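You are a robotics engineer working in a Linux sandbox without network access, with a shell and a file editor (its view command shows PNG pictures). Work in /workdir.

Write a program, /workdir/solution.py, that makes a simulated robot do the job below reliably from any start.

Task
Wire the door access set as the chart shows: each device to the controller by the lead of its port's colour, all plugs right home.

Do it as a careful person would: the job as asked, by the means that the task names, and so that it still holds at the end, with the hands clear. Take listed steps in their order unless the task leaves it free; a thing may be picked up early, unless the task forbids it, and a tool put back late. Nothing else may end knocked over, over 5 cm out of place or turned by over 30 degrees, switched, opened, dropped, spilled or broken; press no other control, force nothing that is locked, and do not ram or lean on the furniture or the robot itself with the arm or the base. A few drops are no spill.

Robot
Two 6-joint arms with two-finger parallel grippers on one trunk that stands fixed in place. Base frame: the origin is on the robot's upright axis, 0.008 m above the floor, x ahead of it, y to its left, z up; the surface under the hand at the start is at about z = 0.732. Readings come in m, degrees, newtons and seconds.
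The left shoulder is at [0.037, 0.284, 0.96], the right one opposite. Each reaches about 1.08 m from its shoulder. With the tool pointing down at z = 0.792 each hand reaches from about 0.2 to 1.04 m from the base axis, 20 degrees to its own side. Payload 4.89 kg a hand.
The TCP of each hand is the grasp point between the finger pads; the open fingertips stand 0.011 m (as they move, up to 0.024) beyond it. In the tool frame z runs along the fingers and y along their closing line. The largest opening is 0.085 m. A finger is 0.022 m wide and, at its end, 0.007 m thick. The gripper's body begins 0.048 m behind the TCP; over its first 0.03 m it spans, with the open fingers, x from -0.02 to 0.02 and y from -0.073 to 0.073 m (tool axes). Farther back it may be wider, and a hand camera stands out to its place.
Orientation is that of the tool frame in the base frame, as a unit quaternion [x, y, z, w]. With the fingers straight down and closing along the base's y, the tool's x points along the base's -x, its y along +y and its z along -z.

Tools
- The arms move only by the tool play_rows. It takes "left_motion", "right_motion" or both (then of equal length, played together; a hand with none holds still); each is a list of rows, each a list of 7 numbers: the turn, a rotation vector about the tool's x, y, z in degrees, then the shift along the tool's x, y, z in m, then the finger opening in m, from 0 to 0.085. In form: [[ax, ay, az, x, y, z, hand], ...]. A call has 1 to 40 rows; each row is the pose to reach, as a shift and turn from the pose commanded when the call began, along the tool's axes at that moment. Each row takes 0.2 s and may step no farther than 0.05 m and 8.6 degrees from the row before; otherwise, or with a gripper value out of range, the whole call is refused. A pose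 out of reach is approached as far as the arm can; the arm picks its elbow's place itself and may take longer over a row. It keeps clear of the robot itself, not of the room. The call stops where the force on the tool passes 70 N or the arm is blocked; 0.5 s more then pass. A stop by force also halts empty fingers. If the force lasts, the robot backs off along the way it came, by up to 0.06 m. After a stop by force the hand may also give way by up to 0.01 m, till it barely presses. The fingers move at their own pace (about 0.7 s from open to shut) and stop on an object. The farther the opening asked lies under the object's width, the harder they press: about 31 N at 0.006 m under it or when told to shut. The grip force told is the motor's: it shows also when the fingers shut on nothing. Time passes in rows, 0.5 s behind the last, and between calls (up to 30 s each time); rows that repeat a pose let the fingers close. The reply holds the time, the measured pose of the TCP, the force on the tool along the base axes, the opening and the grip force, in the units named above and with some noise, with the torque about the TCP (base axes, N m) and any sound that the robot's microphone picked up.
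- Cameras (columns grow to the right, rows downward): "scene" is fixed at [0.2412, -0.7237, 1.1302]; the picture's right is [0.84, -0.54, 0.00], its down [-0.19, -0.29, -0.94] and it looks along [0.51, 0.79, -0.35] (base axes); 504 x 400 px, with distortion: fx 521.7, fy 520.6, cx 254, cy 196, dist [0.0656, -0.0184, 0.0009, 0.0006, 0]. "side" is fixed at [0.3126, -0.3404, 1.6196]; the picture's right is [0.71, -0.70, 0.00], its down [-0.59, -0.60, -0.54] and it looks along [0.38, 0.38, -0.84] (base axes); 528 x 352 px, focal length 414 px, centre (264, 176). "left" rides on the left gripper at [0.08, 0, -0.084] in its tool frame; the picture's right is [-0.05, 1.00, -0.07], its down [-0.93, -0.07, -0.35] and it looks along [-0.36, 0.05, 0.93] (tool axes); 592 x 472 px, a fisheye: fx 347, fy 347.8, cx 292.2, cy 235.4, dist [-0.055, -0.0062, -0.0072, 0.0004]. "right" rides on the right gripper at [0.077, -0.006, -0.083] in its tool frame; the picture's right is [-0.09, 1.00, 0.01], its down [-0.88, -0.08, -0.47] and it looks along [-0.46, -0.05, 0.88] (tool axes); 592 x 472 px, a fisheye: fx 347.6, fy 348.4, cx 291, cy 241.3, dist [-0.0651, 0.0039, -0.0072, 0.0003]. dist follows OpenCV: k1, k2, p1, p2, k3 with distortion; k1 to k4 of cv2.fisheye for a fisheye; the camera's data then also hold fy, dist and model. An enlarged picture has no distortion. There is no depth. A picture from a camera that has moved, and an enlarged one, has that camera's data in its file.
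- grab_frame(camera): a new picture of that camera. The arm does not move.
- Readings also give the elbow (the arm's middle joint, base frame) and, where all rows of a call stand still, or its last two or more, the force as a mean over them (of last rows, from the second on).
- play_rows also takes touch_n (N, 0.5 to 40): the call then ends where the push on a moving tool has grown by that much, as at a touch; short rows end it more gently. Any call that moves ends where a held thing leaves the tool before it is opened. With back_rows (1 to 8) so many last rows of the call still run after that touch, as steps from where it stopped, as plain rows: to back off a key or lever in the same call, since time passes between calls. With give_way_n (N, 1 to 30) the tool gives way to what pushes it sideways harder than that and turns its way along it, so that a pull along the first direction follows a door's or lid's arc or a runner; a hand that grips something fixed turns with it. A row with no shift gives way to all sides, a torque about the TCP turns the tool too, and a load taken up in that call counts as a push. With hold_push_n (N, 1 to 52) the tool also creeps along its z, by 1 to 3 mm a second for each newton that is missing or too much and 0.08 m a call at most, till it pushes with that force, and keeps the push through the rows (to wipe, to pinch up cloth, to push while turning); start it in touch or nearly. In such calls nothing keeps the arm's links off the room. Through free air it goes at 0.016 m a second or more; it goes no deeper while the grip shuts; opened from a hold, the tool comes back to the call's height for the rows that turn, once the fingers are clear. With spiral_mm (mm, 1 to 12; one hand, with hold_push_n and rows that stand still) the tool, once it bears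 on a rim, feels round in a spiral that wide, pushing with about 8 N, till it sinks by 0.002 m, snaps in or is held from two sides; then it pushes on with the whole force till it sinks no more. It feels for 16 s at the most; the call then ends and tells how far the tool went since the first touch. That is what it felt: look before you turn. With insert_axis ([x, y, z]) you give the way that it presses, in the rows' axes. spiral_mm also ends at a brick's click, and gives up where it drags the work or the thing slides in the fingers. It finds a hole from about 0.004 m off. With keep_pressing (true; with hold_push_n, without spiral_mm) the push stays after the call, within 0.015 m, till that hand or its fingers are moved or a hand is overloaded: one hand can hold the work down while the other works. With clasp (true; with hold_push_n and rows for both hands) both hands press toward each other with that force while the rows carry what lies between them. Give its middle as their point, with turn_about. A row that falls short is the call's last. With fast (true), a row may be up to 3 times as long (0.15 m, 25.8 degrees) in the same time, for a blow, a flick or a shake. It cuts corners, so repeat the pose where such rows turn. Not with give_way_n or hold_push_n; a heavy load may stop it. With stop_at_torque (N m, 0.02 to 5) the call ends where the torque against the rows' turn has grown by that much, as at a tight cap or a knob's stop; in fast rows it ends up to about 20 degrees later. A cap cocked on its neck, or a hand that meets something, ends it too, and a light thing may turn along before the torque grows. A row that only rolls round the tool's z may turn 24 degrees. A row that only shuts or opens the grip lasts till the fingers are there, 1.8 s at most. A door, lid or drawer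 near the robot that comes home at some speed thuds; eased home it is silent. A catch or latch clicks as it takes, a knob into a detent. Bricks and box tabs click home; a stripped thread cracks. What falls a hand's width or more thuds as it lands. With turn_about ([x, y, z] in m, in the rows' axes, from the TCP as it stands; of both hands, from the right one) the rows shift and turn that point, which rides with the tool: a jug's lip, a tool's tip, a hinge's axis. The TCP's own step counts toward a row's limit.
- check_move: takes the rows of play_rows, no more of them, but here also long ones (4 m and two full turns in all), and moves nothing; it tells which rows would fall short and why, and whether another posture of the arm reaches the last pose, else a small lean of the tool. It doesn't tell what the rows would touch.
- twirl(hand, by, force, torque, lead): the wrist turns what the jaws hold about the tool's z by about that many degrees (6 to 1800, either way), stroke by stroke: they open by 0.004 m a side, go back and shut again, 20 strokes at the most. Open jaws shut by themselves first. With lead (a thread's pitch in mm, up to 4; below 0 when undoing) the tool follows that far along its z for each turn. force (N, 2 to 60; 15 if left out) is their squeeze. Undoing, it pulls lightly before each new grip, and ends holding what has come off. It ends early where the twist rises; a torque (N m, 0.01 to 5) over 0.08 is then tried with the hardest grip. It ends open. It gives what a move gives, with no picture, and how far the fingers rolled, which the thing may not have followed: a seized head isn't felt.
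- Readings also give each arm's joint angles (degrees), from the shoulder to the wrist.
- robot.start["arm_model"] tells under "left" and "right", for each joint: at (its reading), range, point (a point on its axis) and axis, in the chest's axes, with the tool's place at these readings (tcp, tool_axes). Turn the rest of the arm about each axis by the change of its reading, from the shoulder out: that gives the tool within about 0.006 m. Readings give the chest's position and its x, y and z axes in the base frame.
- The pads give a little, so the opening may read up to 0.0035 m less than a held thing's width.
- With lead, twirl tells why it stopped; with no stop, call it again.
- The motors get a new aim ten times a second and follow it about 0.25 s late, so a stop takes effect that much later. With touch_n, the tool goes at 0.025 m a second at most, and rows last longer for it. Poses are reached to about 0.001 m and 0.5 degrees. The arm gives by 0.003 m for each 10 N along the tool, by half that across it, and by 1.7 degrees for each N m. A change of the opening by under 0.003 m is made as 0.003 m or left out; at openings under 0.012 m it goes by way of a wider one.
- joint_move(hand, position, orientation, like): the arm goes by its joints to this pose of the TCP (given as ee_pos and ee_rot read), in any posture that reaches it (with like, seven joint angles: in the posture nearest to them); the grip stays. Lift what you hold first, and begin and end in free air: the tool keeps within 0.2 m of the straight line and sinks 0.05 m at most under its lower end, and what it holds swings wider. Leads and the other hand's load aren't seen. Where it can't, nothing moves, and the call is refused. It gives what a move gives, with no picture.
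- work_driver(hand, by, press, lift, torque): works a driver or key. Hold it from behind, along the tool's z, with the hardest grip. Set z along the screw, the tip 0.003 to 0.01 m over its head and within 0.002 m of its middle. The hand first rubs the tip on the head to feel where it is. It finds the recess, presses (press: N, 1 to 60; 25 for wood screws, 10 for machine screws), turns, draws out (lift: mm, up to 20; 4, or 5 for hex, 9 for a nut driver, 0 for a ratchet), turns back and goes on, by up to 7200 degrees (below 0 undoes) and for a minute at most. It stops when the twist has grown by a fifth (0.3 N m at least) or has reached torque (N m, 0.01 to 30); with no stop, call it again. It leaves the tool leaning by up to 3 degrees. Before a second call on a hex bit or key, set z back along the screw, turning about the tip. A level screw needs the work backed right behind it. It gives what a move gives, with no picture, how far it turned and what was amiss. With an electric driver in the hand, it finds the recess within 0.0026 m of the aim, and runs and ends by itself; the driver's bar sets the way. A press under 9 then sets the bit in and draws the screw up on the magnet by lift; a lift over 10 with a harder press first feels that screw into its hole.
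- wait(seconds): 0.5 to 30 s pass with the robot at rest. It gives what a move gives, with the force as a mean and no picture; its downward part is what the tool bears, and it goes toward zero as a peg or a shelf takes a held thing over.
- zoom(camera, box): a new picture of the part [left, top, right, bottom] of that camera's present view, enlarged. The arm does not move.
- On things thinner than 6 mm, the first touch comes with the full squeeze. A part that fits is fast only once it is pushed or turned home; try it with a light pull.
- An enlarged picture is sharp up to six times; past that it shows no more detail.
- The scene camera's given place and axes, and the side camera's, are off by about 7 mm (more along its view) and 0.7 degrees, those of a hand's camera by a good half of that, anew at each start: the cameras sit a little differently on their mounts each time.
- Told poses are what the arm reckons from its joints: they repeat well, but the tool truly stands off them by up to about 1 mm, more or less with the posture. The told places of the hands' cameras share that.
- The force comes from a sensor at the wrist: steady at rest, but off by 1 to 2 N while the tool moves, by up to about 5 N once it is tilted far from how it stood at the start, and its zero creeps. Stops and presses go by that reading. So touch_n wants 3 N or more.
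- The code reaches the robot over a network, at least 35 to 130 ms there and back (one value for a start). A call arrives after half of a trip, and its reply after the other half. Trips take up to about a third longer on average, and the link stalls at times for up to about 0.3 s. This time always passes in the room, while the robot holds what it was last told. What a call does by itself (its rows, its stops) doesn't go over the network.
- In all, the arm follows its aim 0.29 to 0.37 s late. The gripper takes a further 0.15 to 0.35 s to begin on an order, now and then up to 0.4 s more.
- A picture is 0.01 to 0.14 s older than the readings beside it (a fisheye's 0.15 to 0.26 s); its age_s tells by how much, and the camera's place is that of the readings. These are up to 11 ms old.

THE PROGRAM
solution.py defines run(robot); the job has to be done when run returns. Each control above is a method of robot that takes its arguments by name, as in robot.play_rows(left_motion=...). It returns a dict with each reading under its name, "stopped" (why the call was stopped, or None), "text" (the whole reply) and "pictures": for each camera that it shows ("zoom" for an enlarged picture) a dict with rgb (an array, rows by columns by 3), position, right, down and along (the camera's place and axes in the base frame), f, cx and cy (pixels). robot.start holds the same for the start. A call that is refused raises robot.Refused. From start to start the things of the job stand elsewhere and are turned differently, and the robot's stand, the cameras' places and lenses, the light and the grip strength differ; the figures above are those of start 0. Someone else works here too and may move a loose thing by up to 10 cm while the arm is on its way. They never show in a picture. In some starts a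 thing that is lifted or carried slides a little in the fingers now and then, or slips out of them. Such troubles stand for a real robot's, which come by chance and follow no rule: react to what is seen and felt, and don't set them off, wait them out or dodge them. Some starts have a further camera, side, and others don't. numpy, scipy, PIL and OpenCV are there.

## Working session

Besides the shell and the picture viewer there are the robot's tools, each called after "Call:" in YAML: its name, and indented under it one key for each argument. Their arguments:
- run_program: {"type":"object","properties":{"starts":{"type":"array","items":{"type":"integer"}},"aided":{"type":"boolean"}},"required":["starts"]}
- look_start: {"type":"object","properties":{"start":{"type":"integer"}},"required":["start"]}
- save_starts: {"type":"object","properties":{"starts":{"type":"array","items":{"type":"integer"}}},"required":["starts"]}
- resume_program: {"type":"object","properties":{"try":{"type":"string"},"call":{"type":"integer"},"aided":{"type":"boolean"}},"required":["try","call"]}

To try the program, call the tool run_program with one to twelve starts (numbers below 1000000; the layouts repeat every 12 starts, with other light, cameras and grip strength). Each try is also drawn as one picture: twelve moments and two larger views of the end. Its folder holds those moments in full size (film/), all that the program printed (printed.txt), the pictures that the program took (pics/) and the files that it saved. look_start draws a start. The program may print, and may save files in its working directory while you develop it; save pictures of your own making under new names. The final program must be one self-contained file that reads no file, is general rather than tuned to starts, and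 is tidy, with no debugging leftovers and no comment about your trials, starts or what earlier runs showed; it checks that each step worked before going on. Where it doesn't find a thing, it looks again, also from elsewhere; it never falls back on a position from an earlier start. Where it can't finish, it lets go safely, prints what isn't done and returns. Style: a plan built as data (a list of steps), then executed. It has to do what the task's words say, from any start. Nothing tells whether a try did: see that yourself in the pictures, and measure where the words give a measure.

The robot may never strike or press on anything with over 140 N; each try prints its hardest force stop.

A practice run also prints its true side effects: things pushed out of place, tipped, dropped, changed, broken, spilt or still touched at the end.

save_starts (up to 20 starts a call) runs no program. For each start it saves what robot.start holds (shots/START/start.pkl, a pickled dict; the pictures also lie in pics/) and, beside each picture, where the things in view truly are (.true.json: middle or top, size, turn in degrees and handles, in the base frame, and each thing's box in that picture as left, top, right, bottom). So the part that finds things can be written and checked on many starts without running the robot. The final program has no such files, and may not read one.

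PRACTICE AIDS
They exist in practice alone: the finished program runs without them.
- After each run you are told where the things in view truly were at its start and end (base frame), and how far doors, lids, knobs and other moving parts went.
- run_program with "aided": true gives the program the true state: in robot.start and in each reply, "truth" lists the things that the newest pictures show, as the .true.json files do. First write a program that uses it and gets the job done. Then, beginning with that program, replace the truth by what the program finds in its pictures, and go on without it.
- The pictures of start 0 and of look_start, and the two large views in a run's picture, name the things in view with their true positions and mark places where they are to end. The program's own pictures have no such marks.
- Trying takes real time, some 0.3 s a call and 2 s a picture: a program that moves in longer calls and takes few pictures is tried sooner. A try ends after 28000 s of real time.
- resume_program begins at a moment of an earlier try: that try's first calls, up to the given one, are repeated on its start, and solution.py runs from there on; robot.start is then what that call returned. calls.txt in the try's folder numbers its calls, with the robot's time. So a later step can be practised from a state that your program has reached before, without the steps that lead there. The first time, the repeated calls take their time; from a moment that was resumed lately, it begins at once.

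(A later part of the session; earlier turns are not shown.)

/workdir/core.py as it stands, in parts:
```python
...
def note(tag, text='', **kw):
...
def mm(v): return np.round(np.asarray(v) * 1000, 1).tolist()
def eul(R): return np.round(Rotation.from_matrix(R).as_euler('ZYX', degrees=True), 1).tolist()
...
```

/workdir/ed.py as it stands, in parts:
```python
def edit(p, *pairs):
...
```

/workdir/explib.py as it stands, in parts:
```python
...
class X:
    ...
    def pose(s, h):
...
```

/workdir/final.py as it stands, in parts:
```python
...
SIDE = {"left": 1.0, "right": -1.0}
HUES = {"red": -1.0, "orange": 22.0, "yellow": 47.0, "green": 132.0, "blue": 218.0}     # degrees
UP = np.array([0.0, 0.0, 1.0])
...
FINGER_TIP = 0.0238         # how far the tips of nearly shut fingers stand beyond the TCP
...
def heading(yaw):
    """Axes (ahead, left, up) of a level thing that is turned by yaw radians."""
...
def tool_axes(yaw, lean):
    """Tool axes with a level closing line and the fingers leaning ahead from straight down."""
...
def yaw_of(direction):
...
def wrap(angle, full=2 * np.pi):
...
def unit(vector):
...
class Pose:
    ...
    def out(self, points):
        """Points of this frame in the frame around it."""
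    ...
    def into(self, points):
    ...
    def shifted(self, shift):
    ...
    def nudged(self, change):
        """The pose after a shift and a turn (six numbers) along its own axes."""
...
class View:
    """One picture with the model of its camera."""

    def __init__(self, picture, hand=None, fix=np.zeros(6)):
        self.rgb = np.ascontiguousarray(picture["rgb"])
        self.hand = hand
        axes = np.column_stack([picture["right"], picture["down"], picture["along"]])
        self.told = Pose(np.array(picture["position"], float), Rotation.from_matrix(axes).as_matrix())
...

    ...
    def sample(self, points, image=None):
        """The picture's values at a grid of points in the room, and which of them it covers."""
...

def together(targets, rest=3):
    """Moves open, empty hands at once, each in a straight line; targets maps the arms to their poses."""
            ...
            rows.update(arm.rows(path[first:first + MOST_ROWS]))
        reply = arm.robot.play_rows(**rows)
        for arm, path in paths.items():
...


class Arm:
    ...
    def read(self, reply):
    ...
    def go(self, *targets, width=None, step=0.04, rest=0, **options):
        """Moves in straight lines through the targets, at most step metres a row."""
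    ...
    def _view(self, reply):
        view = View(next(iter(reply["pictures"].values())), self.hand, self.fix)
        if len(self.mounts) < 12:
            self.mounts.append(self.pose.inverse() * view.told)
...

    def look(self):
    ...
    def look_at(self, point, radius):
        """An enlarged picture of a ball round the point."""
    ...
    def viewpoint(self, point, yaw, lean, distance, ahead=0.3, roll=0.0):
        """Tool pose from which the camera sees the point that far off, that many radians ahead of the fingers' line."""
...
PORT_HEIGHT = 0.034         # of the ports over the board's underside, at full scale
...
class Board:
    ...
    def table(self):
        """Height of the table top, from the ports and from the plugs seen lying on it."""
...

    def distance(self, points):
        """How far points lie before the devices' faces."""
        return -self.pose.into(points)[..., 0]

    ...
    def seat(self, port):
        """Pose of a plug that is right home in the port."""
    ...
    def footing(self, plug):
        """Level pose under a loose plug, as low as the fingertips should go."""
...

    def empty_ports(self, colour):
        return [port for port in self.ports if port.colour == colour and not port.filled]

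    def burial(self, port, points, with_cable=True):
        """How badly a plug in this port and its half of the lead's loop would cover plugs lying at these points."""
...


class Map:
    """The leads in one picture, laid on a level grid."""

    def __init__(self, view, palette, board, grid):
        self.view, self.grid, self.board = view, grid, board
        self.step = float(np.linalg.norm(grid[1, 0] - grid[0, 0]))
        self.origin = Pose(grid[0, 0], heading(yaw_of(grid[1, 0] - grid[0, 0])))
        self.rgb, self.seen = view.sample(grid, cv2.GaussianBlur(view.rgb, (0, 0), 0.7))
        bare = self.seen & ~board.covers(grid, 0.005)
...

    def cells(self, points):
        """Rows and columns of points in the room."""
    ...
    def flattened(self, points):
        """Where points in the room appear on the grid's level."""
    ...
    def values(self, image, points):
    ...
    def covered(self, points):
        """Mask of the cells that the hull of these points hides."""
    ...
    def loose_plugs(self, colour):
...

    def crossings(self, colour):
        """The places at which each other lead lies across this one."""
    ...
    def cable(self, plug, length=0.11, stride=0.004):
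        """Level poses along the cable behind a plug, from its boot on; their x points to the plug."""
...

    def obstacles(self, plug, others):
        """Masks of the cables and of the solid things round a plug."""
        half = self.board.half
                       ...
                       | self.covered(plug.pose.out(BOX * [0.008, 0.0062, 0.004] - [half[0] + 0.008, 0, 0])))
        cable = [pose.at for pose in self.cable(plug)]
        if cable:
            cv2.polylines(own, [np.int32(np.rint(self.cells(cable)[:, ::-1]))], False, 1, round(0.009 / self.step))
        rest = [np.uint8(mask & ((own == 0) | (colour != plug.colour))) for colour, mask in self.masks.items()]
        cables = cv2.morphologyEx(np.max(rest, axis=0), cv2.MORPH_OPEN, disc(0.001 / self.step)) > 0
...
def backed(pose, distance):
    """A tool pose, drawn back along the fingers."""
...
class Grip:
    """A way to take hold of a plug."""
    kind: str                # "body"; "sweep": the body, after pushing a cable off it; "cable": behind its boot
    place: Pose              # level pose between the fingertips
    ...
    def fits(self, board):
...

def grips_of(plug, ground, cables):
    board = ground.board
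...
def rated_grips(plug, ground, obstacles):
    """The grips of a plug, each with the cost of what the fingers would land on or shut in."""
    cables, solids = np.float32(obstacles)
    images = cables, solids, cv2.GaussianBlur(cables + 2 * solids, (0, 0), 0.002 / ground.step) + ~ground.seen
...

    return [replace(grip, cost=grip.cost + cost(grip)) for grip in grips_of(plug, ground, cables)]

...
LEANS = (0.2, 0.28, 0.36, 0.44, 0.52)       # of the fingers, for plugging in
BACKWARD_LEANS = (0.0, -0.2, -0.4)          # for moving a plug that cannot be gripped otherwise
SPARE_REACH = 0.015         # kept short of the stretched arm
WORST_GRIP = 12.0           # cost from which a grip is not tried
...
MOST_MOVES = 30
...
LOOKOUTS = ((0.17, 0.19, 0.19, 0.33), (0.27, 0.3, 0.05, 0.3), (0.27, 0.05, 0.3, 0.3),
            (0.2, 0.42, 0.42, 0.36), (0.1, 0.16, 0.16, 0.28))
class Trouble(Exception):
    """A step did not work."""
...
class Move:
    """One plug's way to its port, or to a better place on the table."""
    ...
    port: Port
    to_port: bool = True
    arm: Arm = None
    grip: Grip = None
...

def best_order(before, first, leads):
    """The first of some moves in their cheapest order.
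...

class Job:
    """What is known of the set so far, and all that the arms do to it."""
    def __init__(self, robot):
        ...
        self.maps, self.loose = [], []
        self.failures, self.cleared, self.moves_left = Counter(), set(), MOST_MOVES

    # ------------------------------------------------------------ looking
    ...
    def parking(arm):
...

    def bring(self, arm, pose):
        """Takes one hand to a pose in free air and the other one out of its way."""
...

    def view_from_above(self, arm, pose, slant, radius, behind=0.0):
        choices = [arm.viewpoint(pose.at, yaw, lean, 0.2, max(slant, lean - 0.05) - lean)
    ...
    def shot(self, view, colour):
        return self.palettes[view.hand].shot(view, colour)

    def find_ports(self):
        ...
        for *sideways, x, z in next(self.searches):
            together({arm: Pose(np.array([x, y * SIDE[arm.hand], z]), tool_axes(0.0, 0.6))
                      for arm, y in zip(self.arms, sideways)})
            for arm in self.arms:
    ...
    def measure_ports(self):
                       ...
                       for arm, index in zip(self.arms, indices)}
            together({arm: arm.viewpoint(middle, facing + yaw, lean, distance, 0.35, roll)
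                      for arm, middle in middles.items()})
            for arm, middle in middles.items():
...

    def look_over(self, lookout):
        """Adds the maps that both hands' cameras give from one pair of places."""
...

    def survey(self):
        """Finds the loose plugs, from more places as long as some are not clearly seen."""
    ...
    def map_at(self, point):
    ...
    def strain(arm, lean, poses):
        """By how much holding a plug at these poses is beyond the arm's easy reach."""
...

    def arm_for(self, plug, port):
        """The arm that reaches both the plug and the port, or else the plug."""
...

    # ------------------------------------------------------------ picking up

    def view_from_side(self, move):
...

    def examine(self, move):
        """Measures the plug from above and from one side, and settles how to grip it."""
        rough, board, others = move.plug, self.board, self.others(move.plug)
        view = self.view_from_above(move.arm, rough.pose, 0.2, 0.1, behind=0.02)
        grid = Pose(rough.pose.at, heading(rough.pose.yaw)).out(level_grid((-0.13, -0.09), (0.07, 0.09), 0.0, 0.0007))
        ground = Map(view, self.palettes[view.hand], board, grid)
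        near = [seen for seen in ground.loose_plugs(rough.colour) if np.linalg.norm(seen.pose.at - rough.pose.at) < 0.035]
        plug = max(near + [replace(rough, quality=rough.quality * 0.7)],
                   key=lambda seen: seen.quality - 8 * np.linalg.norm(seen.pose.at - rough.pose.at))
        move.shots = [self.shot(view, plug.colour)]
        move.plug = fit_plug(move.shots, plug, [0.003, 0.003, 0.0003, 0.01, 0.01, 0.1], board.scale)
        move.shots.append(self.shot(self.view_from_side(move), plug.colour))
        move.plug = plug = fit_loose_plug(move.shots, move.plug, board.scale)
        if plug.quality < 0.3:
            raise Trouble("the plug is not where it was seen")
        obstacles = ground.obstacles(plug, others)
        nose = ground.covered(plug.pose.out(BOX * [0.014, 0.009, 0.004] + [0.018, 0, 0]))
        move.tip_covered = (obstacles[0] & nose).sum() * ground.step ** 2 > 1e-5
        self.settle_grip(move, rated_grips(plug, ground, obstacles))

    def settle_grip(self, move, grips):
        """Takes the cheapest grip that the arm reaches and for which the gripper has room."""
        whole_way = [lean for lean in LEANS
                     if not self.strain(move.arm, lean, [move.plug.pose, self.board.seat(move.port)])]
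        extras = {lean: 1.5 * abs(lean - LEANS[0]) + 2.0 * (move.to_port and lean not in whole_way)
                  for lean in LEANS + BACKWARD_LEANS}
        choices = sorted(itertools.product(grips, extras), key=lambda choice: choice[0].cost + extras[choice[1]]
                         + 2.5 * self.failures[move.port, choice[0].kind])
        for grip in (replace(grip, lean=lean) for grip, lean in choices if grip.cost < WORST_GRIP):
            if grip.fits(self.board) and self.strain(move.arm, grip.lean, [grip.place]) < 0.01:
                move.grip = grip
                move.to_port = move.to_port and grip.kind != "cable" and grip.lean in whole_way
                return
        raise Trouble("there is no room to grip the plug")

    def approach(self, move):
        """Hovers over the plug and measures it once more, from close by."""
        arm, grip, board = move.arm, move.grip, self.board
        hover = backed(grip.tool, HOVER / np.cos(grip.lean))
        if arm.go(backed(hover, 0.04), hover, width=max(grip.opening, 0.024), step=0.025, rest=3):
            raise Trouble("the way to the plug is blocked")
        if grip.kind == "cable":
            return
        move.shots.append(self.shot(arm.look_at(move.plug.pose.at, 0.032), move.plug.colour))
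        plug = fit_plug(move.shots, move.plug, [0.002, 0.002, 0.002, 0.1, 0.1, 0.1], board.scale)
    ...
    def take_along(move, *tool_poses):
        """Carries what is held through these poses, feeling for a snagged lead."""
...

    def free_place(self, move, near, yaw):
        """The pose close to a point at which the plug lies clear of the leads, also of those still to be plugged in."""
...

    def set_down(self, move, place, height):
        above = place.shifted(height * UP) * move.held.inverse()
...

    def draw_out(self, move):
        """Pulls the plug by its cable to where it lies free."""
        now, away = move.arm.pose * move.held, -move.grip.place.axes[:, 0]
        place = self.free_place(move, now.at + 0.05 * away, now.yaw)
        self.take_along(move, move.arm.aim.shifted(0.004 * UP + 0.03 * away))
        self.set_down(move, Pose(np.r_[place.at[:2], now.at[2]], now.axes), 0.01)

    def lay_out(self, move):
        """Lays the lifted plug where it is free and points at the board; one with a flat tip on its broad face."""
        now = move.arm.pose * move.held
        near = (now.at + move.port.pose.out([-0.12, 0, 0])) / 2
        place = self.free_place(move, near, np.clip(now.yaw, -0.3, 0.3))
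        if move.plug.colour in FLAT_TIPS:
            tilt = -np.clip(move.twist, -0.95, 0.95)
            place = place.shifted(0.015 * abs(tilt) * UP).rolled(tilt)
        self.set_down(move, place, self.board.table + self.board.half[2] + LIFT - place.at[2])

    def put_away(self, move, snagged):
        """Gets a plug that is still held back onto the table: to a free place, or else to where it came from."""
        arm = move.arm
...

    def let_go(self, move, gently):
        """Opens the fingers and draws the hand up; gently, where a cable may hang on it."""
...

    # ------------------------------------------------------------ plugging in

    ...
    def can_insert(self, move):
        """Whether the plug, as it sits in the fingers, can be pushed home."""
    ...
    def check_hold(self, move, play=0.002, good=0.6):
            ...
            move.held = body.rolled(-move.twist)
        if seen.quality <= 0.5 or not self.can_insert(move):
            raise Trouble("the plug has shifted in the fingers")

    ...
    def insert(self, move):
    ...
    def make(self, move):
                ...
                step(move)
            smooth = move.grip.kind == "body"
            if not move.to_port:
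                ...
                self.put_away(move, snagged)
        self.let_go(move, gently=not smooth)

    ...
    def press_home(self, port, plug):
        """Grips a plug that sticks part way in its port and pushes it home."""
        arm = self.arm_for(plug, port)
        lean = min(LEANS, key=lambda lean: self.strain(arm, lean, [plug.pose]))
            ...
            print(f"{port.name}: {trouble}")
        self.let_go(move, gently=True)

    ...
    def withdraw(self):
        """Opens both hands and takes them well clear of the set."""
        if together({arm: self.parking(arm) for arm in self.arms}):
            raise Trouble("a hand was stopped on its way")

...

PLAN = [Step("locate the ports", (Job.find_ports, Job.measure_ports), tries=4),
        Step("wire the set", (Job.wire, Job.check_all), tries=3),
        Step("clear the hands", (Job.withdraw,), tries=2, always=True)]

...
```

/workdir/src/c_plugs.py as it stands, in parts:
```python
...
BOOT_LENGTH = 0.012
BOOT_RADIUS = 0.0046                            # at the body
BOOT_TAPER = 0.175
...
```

```bash
cd /workdir && cat > src/f_order.py <<'E'


# ---------------------------------------------------------------- the order of the moves
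# Points on the table are complex numbers in the board's frame here. An order is a list of moves
# (colour, end, place), each of which takes one end of a lead to a place on the table or, for None, to its port.

LEAD_LENGTH = 0.414                                     # between the middles of its plugs
LINKS = np.clip((np.arange(28) - 1.5) / 24, 0.0, 1.0)   # shares of the cable; the outer links are the stiff plugs
PLACES = [complex(-x, y) for x in (0.09, 0.14, 0.19) for y in np.arange(-0.4, 0.41, 0.025)]


class Lead:
    """A lead as an elastic line from its left plug to its right one."""

    def __init__(self, seats, ends, yaws, swivelling=None, effort=0.0):
        self.seats, self.ends, self.effort = seats, ends, effort
        self.plugged = [end == seat for end, seat in zip(ends, seats)]
        swivel = 0 * LINKS if swivelling is None else (1 - LINKS, LINKS)[swivelling]
        bends = np.array([np.sin(np.pi * LINKS), 0.35 * np.sin(2 * np.pi * LINKS), 0.7 * swivel])
        angles = yaws[0] + np.pi + (yaws[1] - yaws[0] + np.pi) * LINKS - 2 * bends[1]
        for _ in range(6):
            links = np.exp(1j * angles) * LEAD_LENGTH / len(LINKS)
            missing, effects = ends[1] - ends[0] - links.sum(), 1j * bends @ links
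            change = np.linalg.lstsq([effects.real, effects.imag], [missing.real, missing.imag], rcond=None)[0]
            angles = angles + np.clip(change, -0.5, 0.5) @ bends
        self.line = ends[0] + np.r_[0, np.cumsum(links)]
        self.yaws = [angles[0] - np.pi, angles[-1] - 2 * np.pi]

    def course(self, board):
        """Points in the room along the lead, about a millimetre apart."""
        along = np.linspace(0.0, len(LINKS), 15 * len(LINKS) + 1)
        line = ndimage.gaussian_filter1d(np.interp(along, range(len(self.line)), self.line), 5, mode="nearest")
        sag = np.interp(along, (2.5, 8.0), (PORT_HEIGHT - 0.004, 0.0))
        return board.points(line, 0.004 + sag * self.plugged[0] + sag[::-1] * self.plugged[1])

    @functools.lru_cache(maxsize=20000)
    def after(self, end, place):
        """The lead once one end is moved: a loose other plug swivels, and is dragged along if it lies too far off."""
        ends, yaws = list(self.ends), list(self.yaws)
        ends[end], yaws[end] = self.seats[end] if place is None else place, 0.0
        span = ends[1 - end] - ends[end] + 0.075
        drag = max(0.0, abs(span) - 0.275)
        effort = self.effort + np.interp((ends[0] - ends[1]).imag, (-0.02, 0.04, 0.08), (6.0, 0.7, 0.0))
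        if place is not None:
            effort += 1.6 + 2.0 * abs(place - self.ends[end])
        if self.plugged[1 - end]:
            return Lead(self.seats, ends, yaws, None, effort + 100 * drag)
        ends[1 - end] -= drag * span / abs(span)
        return Lead(self.seats, ends, yaws, 1 - end, effort + 15 * drag)

    @functools.lru_cache(maxsize=100000)
    def crossings(self, other):
        """The links at which another lead crosses this one, and from which side (1 or -1)."""
        own, theirs = np.diff(self.line)[:, None], np.diff(other.line)
        offset = (other.line[:-1] - self.line[:-1, None]).conj()
        area = (own.conj() * theirs).imag + 1e-15
        meet = (abs((offset * own).imag / area - 0.5) < 0.5) & (abs((offset * theirs).imag / area - 0.5) < 0.5)
        return meet.nonzero()[0].tolist(), np.sign(area[meet]).tolist()

    @functools.lru_cache(maxsize=100000)
    def hindrance(self, point, on_top):
        """How much this lead is in the way of gripping a plug at the point."""
        distances = abs(self.line - point)
        cost = (2.5 if on_top else 0.9) * np.exp(-(distances.min() / 0.024) ** 2)
        for part, plugged in zip((distances[:5], distances[:-6:-1]), self.plugged):
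            cost += 5.0 * np.exp(-(part.min() / 0.03) ** 2) if plugged else 2.0 * np.exp(-(part[0] / 0.03) ** 2)
        return cost


class Planner:
    """Searches for the order of moves that least buries, drags and intertwines the leads."""

    def __init__(self, leads, covers):
        """covers[a][b] holds the points along lead a at which lead b is seen."""
        self.leads, self.covers = leads, covers

    @functools.lru_cache(maxsize=100)
    def layers(self, a, b):
        """For each of two leads the sum of the sides from which it crosses over the other, and the upper one."""
        over, uppers = {a: 0, b: 0}, []
        for link, side in zip(*self.leads[a].crossings(self.leads[b])):
            at = self.leads[a].line[link:link + 2].mean()
            seen = {upper: np.exp(-abs(self.covers[lower][upper] - at) / 0.02).sum() for upper, lower in ((a, b), (b, a))}
            uppers.append(max(seen, key=seen.get))
            over[uppers[-1]] += side
        return over, max(over, key=uppers.count)

    @functools.lru_cache(maxsize=100000)
    def tangle(self, a, b, moves):
        """What the moves of two leads do to each other.

        A plug is carried over everything while its cable stays under what lay on it, so two leads
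        get clasped where each crosses over the other from opposite sides.
        """
        leads, (over, upper) = dict(self.leads), self.layers(a, b)
        over, on_top, cost = dict(over), {(upper, 0), (upper, 1)}, 0.0
        for colour, end, place in moves:
            still = a if colour == b else b
            lead, other = leads[colour], leads[still]
            leads[colour] = moved = lead.after(end, place)
            over[colour] = sum(leads[a].crossings(leads[b])[1]) - over[still]
            cost += other.hindrance(lead.ends[end], (colour, end) not in on_top) + 1.5 * max(0, -over[a] * over[b])
            if place is not None:
                cost += 2 * other.hindrance(place, False)
            pulls = [abs(moved.line[link] - lead.line[link]) for link in lead.crossings(other)[0]]
            if pulls and (over[still] or upper == still):
                cost += (0.7 + 15 * max(pulls)) * (0.3 if all(other.plugged) else 1.0)
            on_top, upper = on_top - {(still, 0), (still, 1)} | {(colour, end)}, colour
        return cost

    def cost(self, order):
        leads, half_done = dict(self.leads), 0
        for index, (colour, end, place) in enumerate(order):
            leads[colour] = leads[colour].after(end, place)
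            half_done += (place is None) * (index if all(leads[colour].plugged) else -index)
        return (0.15 * half_done + sum(lead.effort for lead in leads.values())
                + sum(self.tangle(*pair, tuple(move for move in order if move[0] in pair))
                      for pair in itertools.combinations(leads, 2)))

    def varied(self, order, chance):
        """The order with a move or a whole lead at another time, or with a change in what is laid aside."""
        colour, end, place = picked = chance.choice(order)
        index, moves = order.index(picked), list(order)
        if chance.random() < 0.6:
            part = chance.choice(([picked], [move for move in order if move[0] == colour and move[2] is None]))
            moves = [move for move in order if move not in part]
            index = chance.randint(0, len(moves))
            moves[index:index] = chance.sample(part, len(part))
        else:
            near = (place or self.leads[colour].ends[end]) + complex(chance.gauss(0, 0.06), chance.gauss(0, 0.1))
            aside = (colour, end, min(PLACES, key=lambda point: abs(point - near)))
            if place is None:
                moves.insert(chance.randint(0, index), aside)
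            else:
                moves[index:index + 1] = chance.choice(([aside], []))
        return [move for index, move in enumerate(moves) if (*move[:2], None) not in moves[:index]]

    def search(self, order, surcharge):
        """Improves on an order by simulated annealing; surcharge(order) is added to its cost."""
        chance = random.Random(0)
        best = now = (self.cost(order) + surcharge(order), order)
        for heat in np.tile(np.geomspace(1.5, 0.08, 35 * len(order) ** 2), 6):
            order = self.varied(now[1], chance)
            cost = self.cost(order) + surcharge(order)
            if cost < now[0] + heat * chance.expovariate(1.0):
                now = (cost, order)
                best = now if cost < best[0] else best
        return best[1]
E
python - <<'E'
from ed import edit
import re
edit('src/c_plugs.py',("BOOT_RADIUS = 0.0046                            # at the body","BOOT_RADIUS = 0.00453                           # at the body"))
edit('src/a_base.py',
("    def __init__(self, picture, hand=None, fix=np.zeros(6)):","    def __init__(self, picture, hand, fix=np.zeros(6), kind=None):"),
("        self.hand = hand\n","        self.hand, self.kind = hand, kind\n"))
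edit('src/d_arm.py',
('''        view = View(next(iter(reply["pictures"].values())), self.hand, self.fix)
''','''        kind, picture = next(iter(reply["pictures"].items()))
        view = View(picture, self.hand, self.fix, kind)
'''),
("def together(targets, rest=3):","def together(targets, rest=3, **options):"),
("arm.robot.play_rows(**rows)","arm.robot.play_rows(**rows, **options)"))

s=open('src/e_site.py').read()
def cut(s,a,b,new=''):
    i=s.index(a); j=s.index(b,i); return s[:i]+new+s[j:]
s=cut(s,"    def burial(self","class Map:","")
s=s.replace('''    def empty_ports(self, colour):
        return [port for port in self.ports if port.colour == colour and not port.filled]

''','''    def ports_of(self, colour):
        return [port for port in self.ports if port.colour == colour]

    def empty_ports(self, colour):
        return [port for port in self.ports_of(colour) if not port.filled]


''')
s=s.replace('''    def distance(self, points):
''','''    def flat(self, points):
        """Points in the room as complex numbers in the board's frame."""
        return self.pose.into(points) @ [1, 1j, 0]

    def points(self, flat, height):
        """Points in the room, at a height over the table."""
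        return self.pose.out(np.stack(np.broadcast_arrays(flat.real, flat.imag, self.table + height - self.pose.at[2]), -1))

    def distance(self, points):
''')
s=s.replace('''        self.view, self.grid, self.board = view, grid, board
''','''        self.view, self.palette, self.grid, self.board = view, palette, grid, board
''')
s=cut(s,"        self.rgb, self.seen = view.sample(grid","    def cells(self",'''        self.masks, self.seen = self.masks_at(grid)

    def masks_at(self, points):
        rgb, seen = self.view.sample(points, cv2.GaussianBlur(self.view.rgb, (0, 0), 0.7))
        bare = seen & ~self.board.covers(points, 0.005)
        return {colour: mask & bare for colour, mask in self.palette.masks(rgb).items()}, seen

''')
s=cut(s,"    def crossings(self","    def obstacles(self",'''    def trace(self, colour, guess):
        """Follows a lead along a guessed course; gives its true points and, for each colour, where on it that is seen."""
        def extended(totals, row):
            return row + ndimage.grey_erosion(totals, structure=-0.09 * np.arange(-3, 4) ** 2, mode="nearest")

        offsets = np.arange(-80, 81) * 0.001
        band = guess[:, None] + unit(np.cross(UP, np.gradient(guess, axis=0)))[:, None] * offsets[:, None]
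        masks, seen = self.masks_at(band)
        cost = np.where(masks[colour], 0.0, np.where(np.any(list(masks.values()), axis=0) | ~seen, 0.6, 1.0))
        cost = cv2.GaussianBlur(cost, (0, 0), 1.0) + 1.5 * abs(offsets)
        cost[[0, -1]] += 1000 * abs(offsets)
        there, back = (np.array(list(itertools.accumulate(cost[::way], extended)))[::way] for way in (1, -1))
        path = range(len(band)), (there + back - cost).argmin(1)
        return (ndimage.gaussian_filter1d(band[path], 2, axis=0, mode="nearest"),
                {name: mask[path] for name, mask in masks.items()})

''')
s=s.replace('''    def obstacles(self, plug, others):
        """Masks of the cables and of the solid things round a plug."""''','''    def obstacles(self, plug, cable, others):
        """Masks of the other cables and of the solid things round a plug and the points of its own cable."""''')
s=cut(s,"        cable = [pose.at for pose in self.cable(plug)]","        rest = [np.uint8",'''        cv2.polylines(own, [np.int32(np.rint(self.cells(cable)[:, ::-1]))], False, 1, round(0.012 / self.step))
''')
s=cut(s,"def grips_of(plug","    cables, solids = np.float32(obstacles)",'''def body_grips(plug, board):
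    level = board.footing(plug)
    width = 2 * abs(level.axes[:, 1] @ plug.pose.axes) @ BODY_HALF
    gaps, cant = (0.0018, 0.003, 0.005), 0.3 * np.sign(plug.cant) * (abs(plug.cant) > 0.4)
    grips = [Grip("body", level.nudged([-back, (left - right) / 2, 0, 0, 0, 0]), width + left + right,
                  150 * abs(back - 0.002) + 0.001 / left + 0.001 / right, cant=cant)
             for back in (0.0, 0.002, 0.005, 0.008, 0.011) for left in gaps for right in gaps]
    return grips + [Grip("sweep", level.nudged([-back, 0, 0, 0, 0, 0]), width + 0.006,
                         3.0 + 100 * back + 40 * radius + 0.5 * np.cos(angle),
                         (radius * np.cos(angle), radius * np.sin(angle), 0.0))
                    for back in (0.002, 0.008) for radius in (0.014, 0.022, 0.032)
                    for angle in np.radians(range(0, 360, 30))]


def cable_grips(plug, cable, ground):
    """Grips on the bare stretches of the cable, whose points run from the plug's middle on."""
    board, grips = ground.board, []
    bare = ground.values(ground.masks[plug.colour], ground.flattened(cable)) > 0.3
    for index in range(30, len(cable) - 10, 5):
        at, ahead = cable[index], cable[index - 8] - cable[index + 8]
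        if bare[index - 8:index + 9].all():
            place = Pose(np.r_[at[:2], board.table + 0.0005], heading(wrap(yaw_of(ahead), np.pi)))
            slack = 0.001 * index - np.linalg.norm(at - cable[0])
            cost = (3.2 + 0.02 * index + 40 * slack + 1.5 * (not bare[index:index + 60].all())
                    + 100 * max(0.0, board.distance(at) - 0.23))
            grips += [Grip("cable", place, opening, cost + 0.012 / opening) for opening in (0.013, 0.018)]
    return grips


def rated(grips, ground, obstacles):
    """The grips, each with the cost of what the fingers would land on or shut in."""
''')
s=s.replace("for grip in grips_of(plug, ground, cables)]","for grip in grips]").replace('"cable": behind its boot','"cable": its cable')
open('src/e_site.py','w').write(s)

s=open('src/g_job.py').read()
s=cut(s,"def best_order(","class Job:","")
s=s.replace('''    to_port: bool = True
''','''    cable: np.ndarray = None    # points along its cable
    aside: Pose = None       # where it is to be laid to make room for another lead
    to_port: bool = True
''')
s=s.replace('''        self.failures, self.cleared, self.moves_left = Counter(), set(), MOST_MOVES
''','''        self.planner, self.order = None, []
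        self.failures, self.laid, self.moves_left = Counter(), Counter(), MOST_MOVES
        self.held_back = False
''')
s=cut(s,"    def bring(self","    def view_from_above",'''    def travel(self, targets):
        """Takes the empty hands to poses in free air; by feel, if something has held one of them back."""
        if self.held_back and self.board:
            for arm in self.arms:
                self.rise(arm, 0.15)
        self.held_back = together(targets, **({"touch_n": 12} if self.held_back else {})) is not None

    def bring(self, arm, pose):
        """Takes one hand to a pose in free air and the other one out of its way."""
        self.travel({other: pose if other is arm else self.parking(other) for other in self.arms})
        if np.linalg.norm(arm.pose.at - pose.at) > 0.03:
            raise Trouble(f"the {arm.hand} hand did not get there")

''')
s=s.replace("self.palettes[view.hand]","self.palettes[view.kind]")
s=s.replace('''            together({arm: Pose(np.array([x, y * SIDE[arm.hand], z]), tool_axes(0.0, 0.6))
                      for arm''','''            self.travel({arm: Pose(np.array([x, y * SIDE[arm.hand], z]), tool_axes(0.0, 0.6))
                         for arm''')
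s=s.replace('''            together({arm: arm.viewpoint(middle, facing + yaw, lean, distance, 0.35, roll)
                      for arm''','''            self.travel({arm: arm.viewpoint(middle, facing + yaw, lean, distance, 0.35, roll)
                         for arm''')
s=cut(s,"    def look_over(self","    def survey(self",'''    def take_lookout(self, lookout):
        """Brings both cameras over the table; gives the spots at which they look."""
        before, *sideways, height = lookout
        spots = [np.array([self.board.pose.at[0], y * SIDE[arm.hand], self.board.table]) for arm, y in zip(self.arms, sideways)]
        spots = {arm: spot + [self.board.distance(spot) - before, 0, 0] for arm, spot in zip(self.arms, spots)}
        self.travel({arm: arm.viewpoint(spot, 0.0, -0.1, height, 0.1) for arm, spot in spots.items()})
        return spots

    def table_grid(self, right=-0.66, left=0.66):
        x = self.board.pose.at[0]
        return level_grid((x - 0.36, right), (x + 0.1, left), self.board.table + self.board.half[2], 0.001)

    def learn_colours(self):
        """Learns how the leads look in each kind of picture."""
        spots, grid = self.take_lookout(LOOKOUTS[0]), self.table_grid()
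        on_table = abs(self.board.distance(grid) - 0.145) < 0.125
        views = [view for arm in self.arms for view in (arm.look(), arm.look_at(spots[arm], 0.25))]
        for kind in {view.kind for view in views}:
            samples = [view.sample(grid) for view in views if view.kind == kind]
            self.palettes[kind] = Palette()
            self.palettes[kind].learn(np.vstack([rgb * (seen & on_table)[..., None] for rgb, seen in samples]))
        note("palettes", " | ".join(k + " " + " ".join(f"{p.hues[c]:.0f}/{100 * p.saturations[c]:.0f}" for c in HUES) for k, p in self.palettes.items()), palettes={k: (p.hues, p.saturations) for k, p in self.palettes.items()})  # DEV

    def look_over(self, lookout):
        """Adds the maps that both hands' cameras give from one pair of places."""
        seam = np.mean([spot[1] for spot in self.take_lookout(lookout).values()])
        note("survey", filled=[p.filled for p in self.ports], table=self.board.table)  # DEV
        for arm, grid in zip(self.arms, (self.table_grid(right=seam - 0.16), self.table_grid(left=seam + 0.16))):
            view = arm.look()
            self.maps.append(Map(view, self.palettes[view.kind], self.board, grid))

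''')
s=cut(s,"    def arm_for(self","    # ------------------------------------------------------------ picking up",'''    def arm_for(self, *poses):
        """The arm that reaches a plug at all these poses, or else at the first."""
        return min(self.arms, key=lambda arm: (min(self.strain(arm, lean, poses[:1]) for lean in LEANS + BACKWARD_LEANS),
                                               min(self.strain(arm, lean, poses) for lean in LEANS) > 0,
                                               max(-pose.at[1] * SIDE[arm.hand] for pose in poses)))

    def moves_of(self, colour):
        """The loose plugs of a lead with their ports, so that its two ends do not cross."""
        ports = self.board.empty_ports(colour)
        plugs = sorted((plug for plug in self.loose if plug.colour == colour),
                       key=lambda plug: -plug.pose.out([-0.04, 0, 0])[1])
        if len(plugs) == 1:
            ports.sort(key=lambda port: np.linalg.norm(port.pose.at - plugs[0].pose.at))
        return [Move(plug, port) for plug, port in zip(plugs, ports)]

    def end_of(self, port):
        return port.colour, self.board.ports_of(port.colour).index(port)

    def trace_lead(self, colour, moves):
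        """The lead as it lies, and where each colour is seen on it; a plug out of sight is taken to lie before its port."""
        board, ports = self.board, self.board.ports_of(colour)
        seats = [board.flat(board.seat(port).at) for port in ports]
        ends, yaws = [seat - 0.12 * (not port.filled) for seat, port in zip(seats, ports)], [0.0, 0.0]
        own = {end: move for (lead, end), move in moves.items() if lead == colour}
        for end, move in own.items():
            outward = (0.8, -0.8)[end]
            ends[end], yaws[end] = board.flat(move.plug.pose.at), outward + wrap(move.plug.pose.yaw - board.pose.yaw - outward)
        lead = Lead(seats, ends, yaws)
        points, shown = self.map_at(board.points(lead.line.mean(), 0.0)).trace(colour, lead.course(board))
        lead.line = board.flat(points[::len(points) // len(LINKS)])
        for end, move in own.items():
            move.cable = points[::(1, -1)[end]][:230]
        return lead, {name: board.flat(points[where]) for name, where in shown.items()}

    def difficulty(self, move):
        """What speaks against making this move now."""
        ground, colour = self.map_at(move.plug.pose.at), move.port.colour
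        grips = rated(body_grips(move.plug, self.board), ground, ground.obstacles(move.plug, move.cable, self.others(move.plug)))
        return (0.3 * min(8.0, *(grip.cost for grip in grips)) + 2.0 * max(0, self.failures[move.port] - 2)
                + 8.0 * (len(self.moves_of(colour)) < len(self.board.empty_ports(colour)))
                + 20.0 * max(0.0, 0.75 - move.plug.quality))

    def choose(self):
        """The next move, from the best order for all that is still to do."""
        def surcharge(order):
            return difficulties[order[0][:2]] + sum(self.laid[move[:2]] for move in order if move[2] is not None)

        moves = {self.end_of(move.port): move for colour in HUES for move in self.moves_of(colour)}
        leads, covers = zip(*(self.trace_lead(colour, moves) for colour in HUES))
        self.planner = Planner(dict(zip(HUES, leads)), dict(zip(HUES, covers)))
        difficulties = {end: self.difficulty(move) for end, move in moves.items()}
        order = [move for move in self.order if move[:2] in moves]
        self.order = self.planner.search([(*end, None) for end in moves if (*end, None) not in order] + order, surcharge)
        note("order", f"{self.planner.cost(self.order):.1f} " + " ".join(m[0][0].upper() + "dc"[moves[m[:2]].port.on_controller] + ("" if m[2] is None else f"({-m[2].real:.2f},{m[2].imag:.2f})") for m in self.order) + " |" + "".join(f" {a[0]}{b[0]}:{int(o[a])},{int(o[b])}" for a, b in itertools.combinations(HUES, 2) for o, u in [self.planner.layers(a, b)] if (o[a] or o[b]) and any(e[0] in (a, b) for e in moves)))  # DEV
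        colour, end, place = self.order[0]
        move = moves[colour, end]
        if place is not None:
            move.aside, move.to_port = self.lying_at(self.order.pop(0)[2]), False
        move.arm = self.arm_for(move.plug.pose, move.aside or self.board.seat(move.port))
        note("choose", f"{move.port.name} {move.arm.hand} to_port {move.to_port} at {np.round(self.board.flat(move.plug.pose.at), 3)} yaw {np.degrees(move.plug.pose.yaw):.0f} first {difficulties[colour, end]:.1f}")  # DEV
        return move

''')
s=cut(s,"    def examine(self","    def approach(self",'''    def examine(self, move):
        """Measures the plug from above and from one side, and settles how to grip it."""
        rough, board, others = move.plug, self.board, self.others(move.plug)
        ground = self.map_at(move.cable.mean(0))
        grips = rated(cable_grips(rough, move.cable, ground), ground, ground.obstacles(rough, move.cable, others))
        view = self.view_from_above(move.arm, rough.pose, 0.2, 0.085)
        grid = Pose(rough.pose.at, heading(rough.pose.yaw)).out(level_grid((-0.09, -0.08), (0.07, 0.08), 0.0, 0.0007))
        ground = Map(view, self.palettes[view.kind], board, grid)
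        near = [seen for seen in ground.loose_plugs(rough.colour) if np.linalg.norm(seen.pose.at - rough.pose.at) < 0.025]
        plug = max(near + [replace(rough, quality=rough.quality * 0.7)],
                   key=lambda seen: seen.quality - 8 * np.linalg.norm(seen.pose.at - rough.pose.at))
        move.shots = [self.shot(view, plug.colour)]
        move.plug = fit_plug(move.shots, plug, [0.003, 0.003, 0.0003, 0.01, 0.01, 0.1], board.scale)
        move.shots.append(self.shot(self.view_from_side(move), plug.colour))
        move.plug = plug = fit_loose_plug(move.shots, move.plug, board.scale)
        note("examine", f"q {plug.quality:.2f} z {mm(plug.pose.at[2] - board.half[2] - board.table)} ypr {eul(plug.pose.axes)}")  # DEV
        if plug.quality >= 0.3:
            obstacles = ground.obstacles(plug, move.cable, others)
            nose = ground.covered(plug.pose.out(BOX * [0.014, 0.009, 0.004] + [0.018, 0, 0]))
            move.tip_covered = (obstacles[0] & nose).sum() * ground.step ** 2 > 1e-5
            grips += rated(body_grips(plug, board), ground, obstacles)
        elif not self.failures[move.port]:
            raise Trouble("the plug is not where it was seen")
        self.settle_grip(move, grips)

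    def settle_grip(self, move, grips):
        """Takes the cheapest grip that the arm reaches and for which the gripper has room."""
        goal = move.aside or self.board.seat(move.port)
        whole_way = [lean for lean in LEANS if not self.strain(move.arm, lean, [move.plug.pose, goal])]
        extras = {lean: 1.5 * abs(lean - LEANS[0]) + 2.0 * (lean not in whole_way) for lean in LEANS + BACKWARD_LEANS}
        nose_up = np.arcsin(move.plug.pose.axes[2, 0])
        for grip, lean in sorted(itertools.product(grips, extras), key=lambda choice: (
                choice[0].cost + extras[choice[1]] + 2.5 * self.failures[move.port, choice[0].kind])):
            grip = replace(grip, lean=min(lean + nose_up * (nose_up > 0.06), STEEPEST_LEAN))
            if grip.cost < WORST_GRIP and grip.fits(self.board) and self.strain(move.arm, grip.lean, [grip.place]) < 0.01:
                move.grip = grip
                move.to_port = move.to_port and grip.kind != "cable" and lean in whole_way
                note("grip", f"{grip.kind} cost {grip.cost:.1f} at {mm(move.plug.pose.into(grip.place.at))} open {mm(grip.opening)} lean {grip.lean:.2f} entry {mm(grip.entry)} tip {move.tip_covered} to_port {move.to_port}")  # DEV
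                return
        raise Trouble("there is no room to grip the plug")

    def centre_on_cable(self, move):
        """Shifts a grip sideways onto the cable as it is seen from close by."""
        view, mask = self.shot(move.arm.look_at(move.grip.place.at, 0.032), move.plug.colour)
        grid = level_grid((-0.008, -0.015), (0.008, 0.015), 0.002, 0.0005)
        shares = ndimage.gaussian_filter1d((view.sample(move.grip.place.out(grid), mask)[0] > 0.5).mean(0), 2)
        note("centre", f"share {shares.max():.2f} by {mm(grid[0, shares.argmax(), 1])}")  # DEV
        if shares.max() < 0.3:
            raise Trouble("the cable does not lie as it did")
        move.grip.place = move.grip.place.nudged([0, grid[0, shares.argmax(), 1], 0, 0, 0, 0])

''')
s=s.replace('''        if grip.kind == "cable":
            return
''','''        if grip.kind == "cable":
            return self.centre_on_cable(move)
''')
s=s.replace('''SPARE_REACH = 0.015''','''STEEPEST_LEAN = 0.56        # at which the hand's camera still clears the table
SPARE_REACH = 0.015''')
s=cut(s,"    def free_place(self","    def set_down(self",'''    def lying_at(self, place):
        return Pose(self.board.points(place, self.board.half[2]), self.board.pose.axes)

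    def free_place(self, move):
        """The place in reach at which the held plug is best left for now, rather on the way to its port."""
        def cost(place):
            return (self.planner.cost([(*self.end_of(move.port), place), *self.order])
                    + 6 * abs(place - self.board.flat(move.port.pose.at) + 0.14)
                    + 300 * self.strain(move.arm, move.grip.lean, [self.lying_at(place)]))

        return self.lying_at(min(PLACES, key=cost))

''')
s=cut(s,"    def draw_out(self","        if move.plug.colour in FLAT_TIPS:\n            tilt",'''    def draw_out(self, move):
        """Pulls the plug by its cable to where it lies free."""
        now, board = move.arm.pose * move.held, self.board
        away = unit((move.grip.place.at - now.at) * [1, 1, 0])
        others = [lead for colour, lead in self.planner.leads.items() if colour != move.plug.colour]
        pulls = [length * heading(angle) @ away for length in (0.04, 0.06, 0.08, 0.1) for angle in np.linspace(-1, 1, 9)]
        pull = min(pulls, key=lambda pull: (sum(lead.hindrance(board.flat(now.at + pull), True) for lead in others)
                                            + 30 * np.linalg.norm(pull - 0.05 * away)
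                                            + 100 * max(0.0, abs(board.distance(now.at + pull) - 0.14) - 0.065)))
        note("drawout", f"by {mm(pull)}")  # DEV
        self.take_along(move, move.arm.aim.shifted(0.004 * UP + 0.03 * away))
        self.set_down(move, now.shifted(pull), 0.01)

    def lay_out(self, move):
        """Lays the lifted plug where it is free and points at the board; one with a flat tip on its broad face."""
        place = move.aside or self.free_place(move)
        self.laid[self.end_of(move.port)] += 1
        note("layout", f"at {np.round(self.board.flat(place.at), 3)}")  # DEV
''')
s=cut(s,"    def let_go(self","    # ------------------------------------------------------------ plugging in",'''    def rise(self, arm, height):
        """Draws the fingertips up to that height over the table, and out of a cable that hangs on them."""
        for attempt in range(6):
            rise = self.board.table + height + FINGER_TIP - arm.pose.at[2]
            if rise < 0.002 or not arm.go(backed(arm.aim, rise / -arm.aim.axes[2, 2]), step=0.015, touch_n=7):
                return
            note("HOOKED", f"F {arm.force}")  # DEV
            slack = unit(arm.force) + 0.5 * (-1) ** attempt * arm.aim.axes[:, 1] * (attempt > 0)
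            arm.go(arm.aim.shifted(slack * [0.02, 0.02, 0.01]), step=0.005, touch_n=10)
            arm.go(arm.aim, width=0.035, rest=1)
        self.held_back = True

    def let_go(self, move, height):
        """Opens the fingers and draws the hand up."""
        arm = move.arm
        arm.aim = arm.pose
        if arm.asked_width == 0.0:
            arm.go(arm.aim, width=arm.width + (0.008 if move.port.filled else 0.015), rest=1)
            arm.aim = arm.pose
        self.rise(arm, height)

''')
s=s.replace('smooth = move.grip.kind == "body"','smooth = move.grip.kind == "body" and move.grip.cost < 2.0')
s=s.replace("self.let_go(move, gently=not smooth)","self.let_go(move, 0.08 if smooth else 0.15)").replace("self.let_go(move, gently=True)","self.let_go(move, 0.15)")
s=s.replace("arm = self.arm_for(plug, port)","arm = self.arm_for(plug.pose, self.board.seat(port))")
s=s.replace('''        if seen.quality <= 0.5 or not self.can_insert(move):
''','''        tipped = abs(seen.pose.axes[2, 0] - expected.pose.axes[2, 0]) > 0.09
        if seen.quality <= 0.5 or tipped or not self.can_insert(move):
''')
s=s.replace('''        if together({arm: self.parking(arm) for arm in self.arms}):
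''','''        self.travel({arm: self.parking(arm) for arm in self.arms})
        if self.held_back:
''')
s=s.replace('''Step("locate the ports", (Job.find_ports, Job.measure_ports), tries=4),
''','''Step("locate the ports", (Job.find_ports, Job.measure_ports), tries=4),
        Step("learn the leads' colours", (Job.learn_colours,), tries=2),
''')
open('src/g_job.py','w').write(s)
E
sh build.sh; python -c "import core, final"; python -m pyflakes final.py 2>/dev/null; grep -n "class Port" -A12 src/b_ports.py | head -20; wc -l final.py
```

```text
127:class Port:
128-    colour: str
129-    pose: Pose               # x points into the hole
130-    on_controller: bool = False
131-    filled: bool = False     # a plug sticks in it
132-    seated: bool = False     # and is right home
133-
134-    @property
135-    def name(self):
136-        return f"{self.colour} port of the {'controller' if self.on_controller else 'device'}"
137-
138-
139-def cross_rays(sightings):
1869 final.py
```

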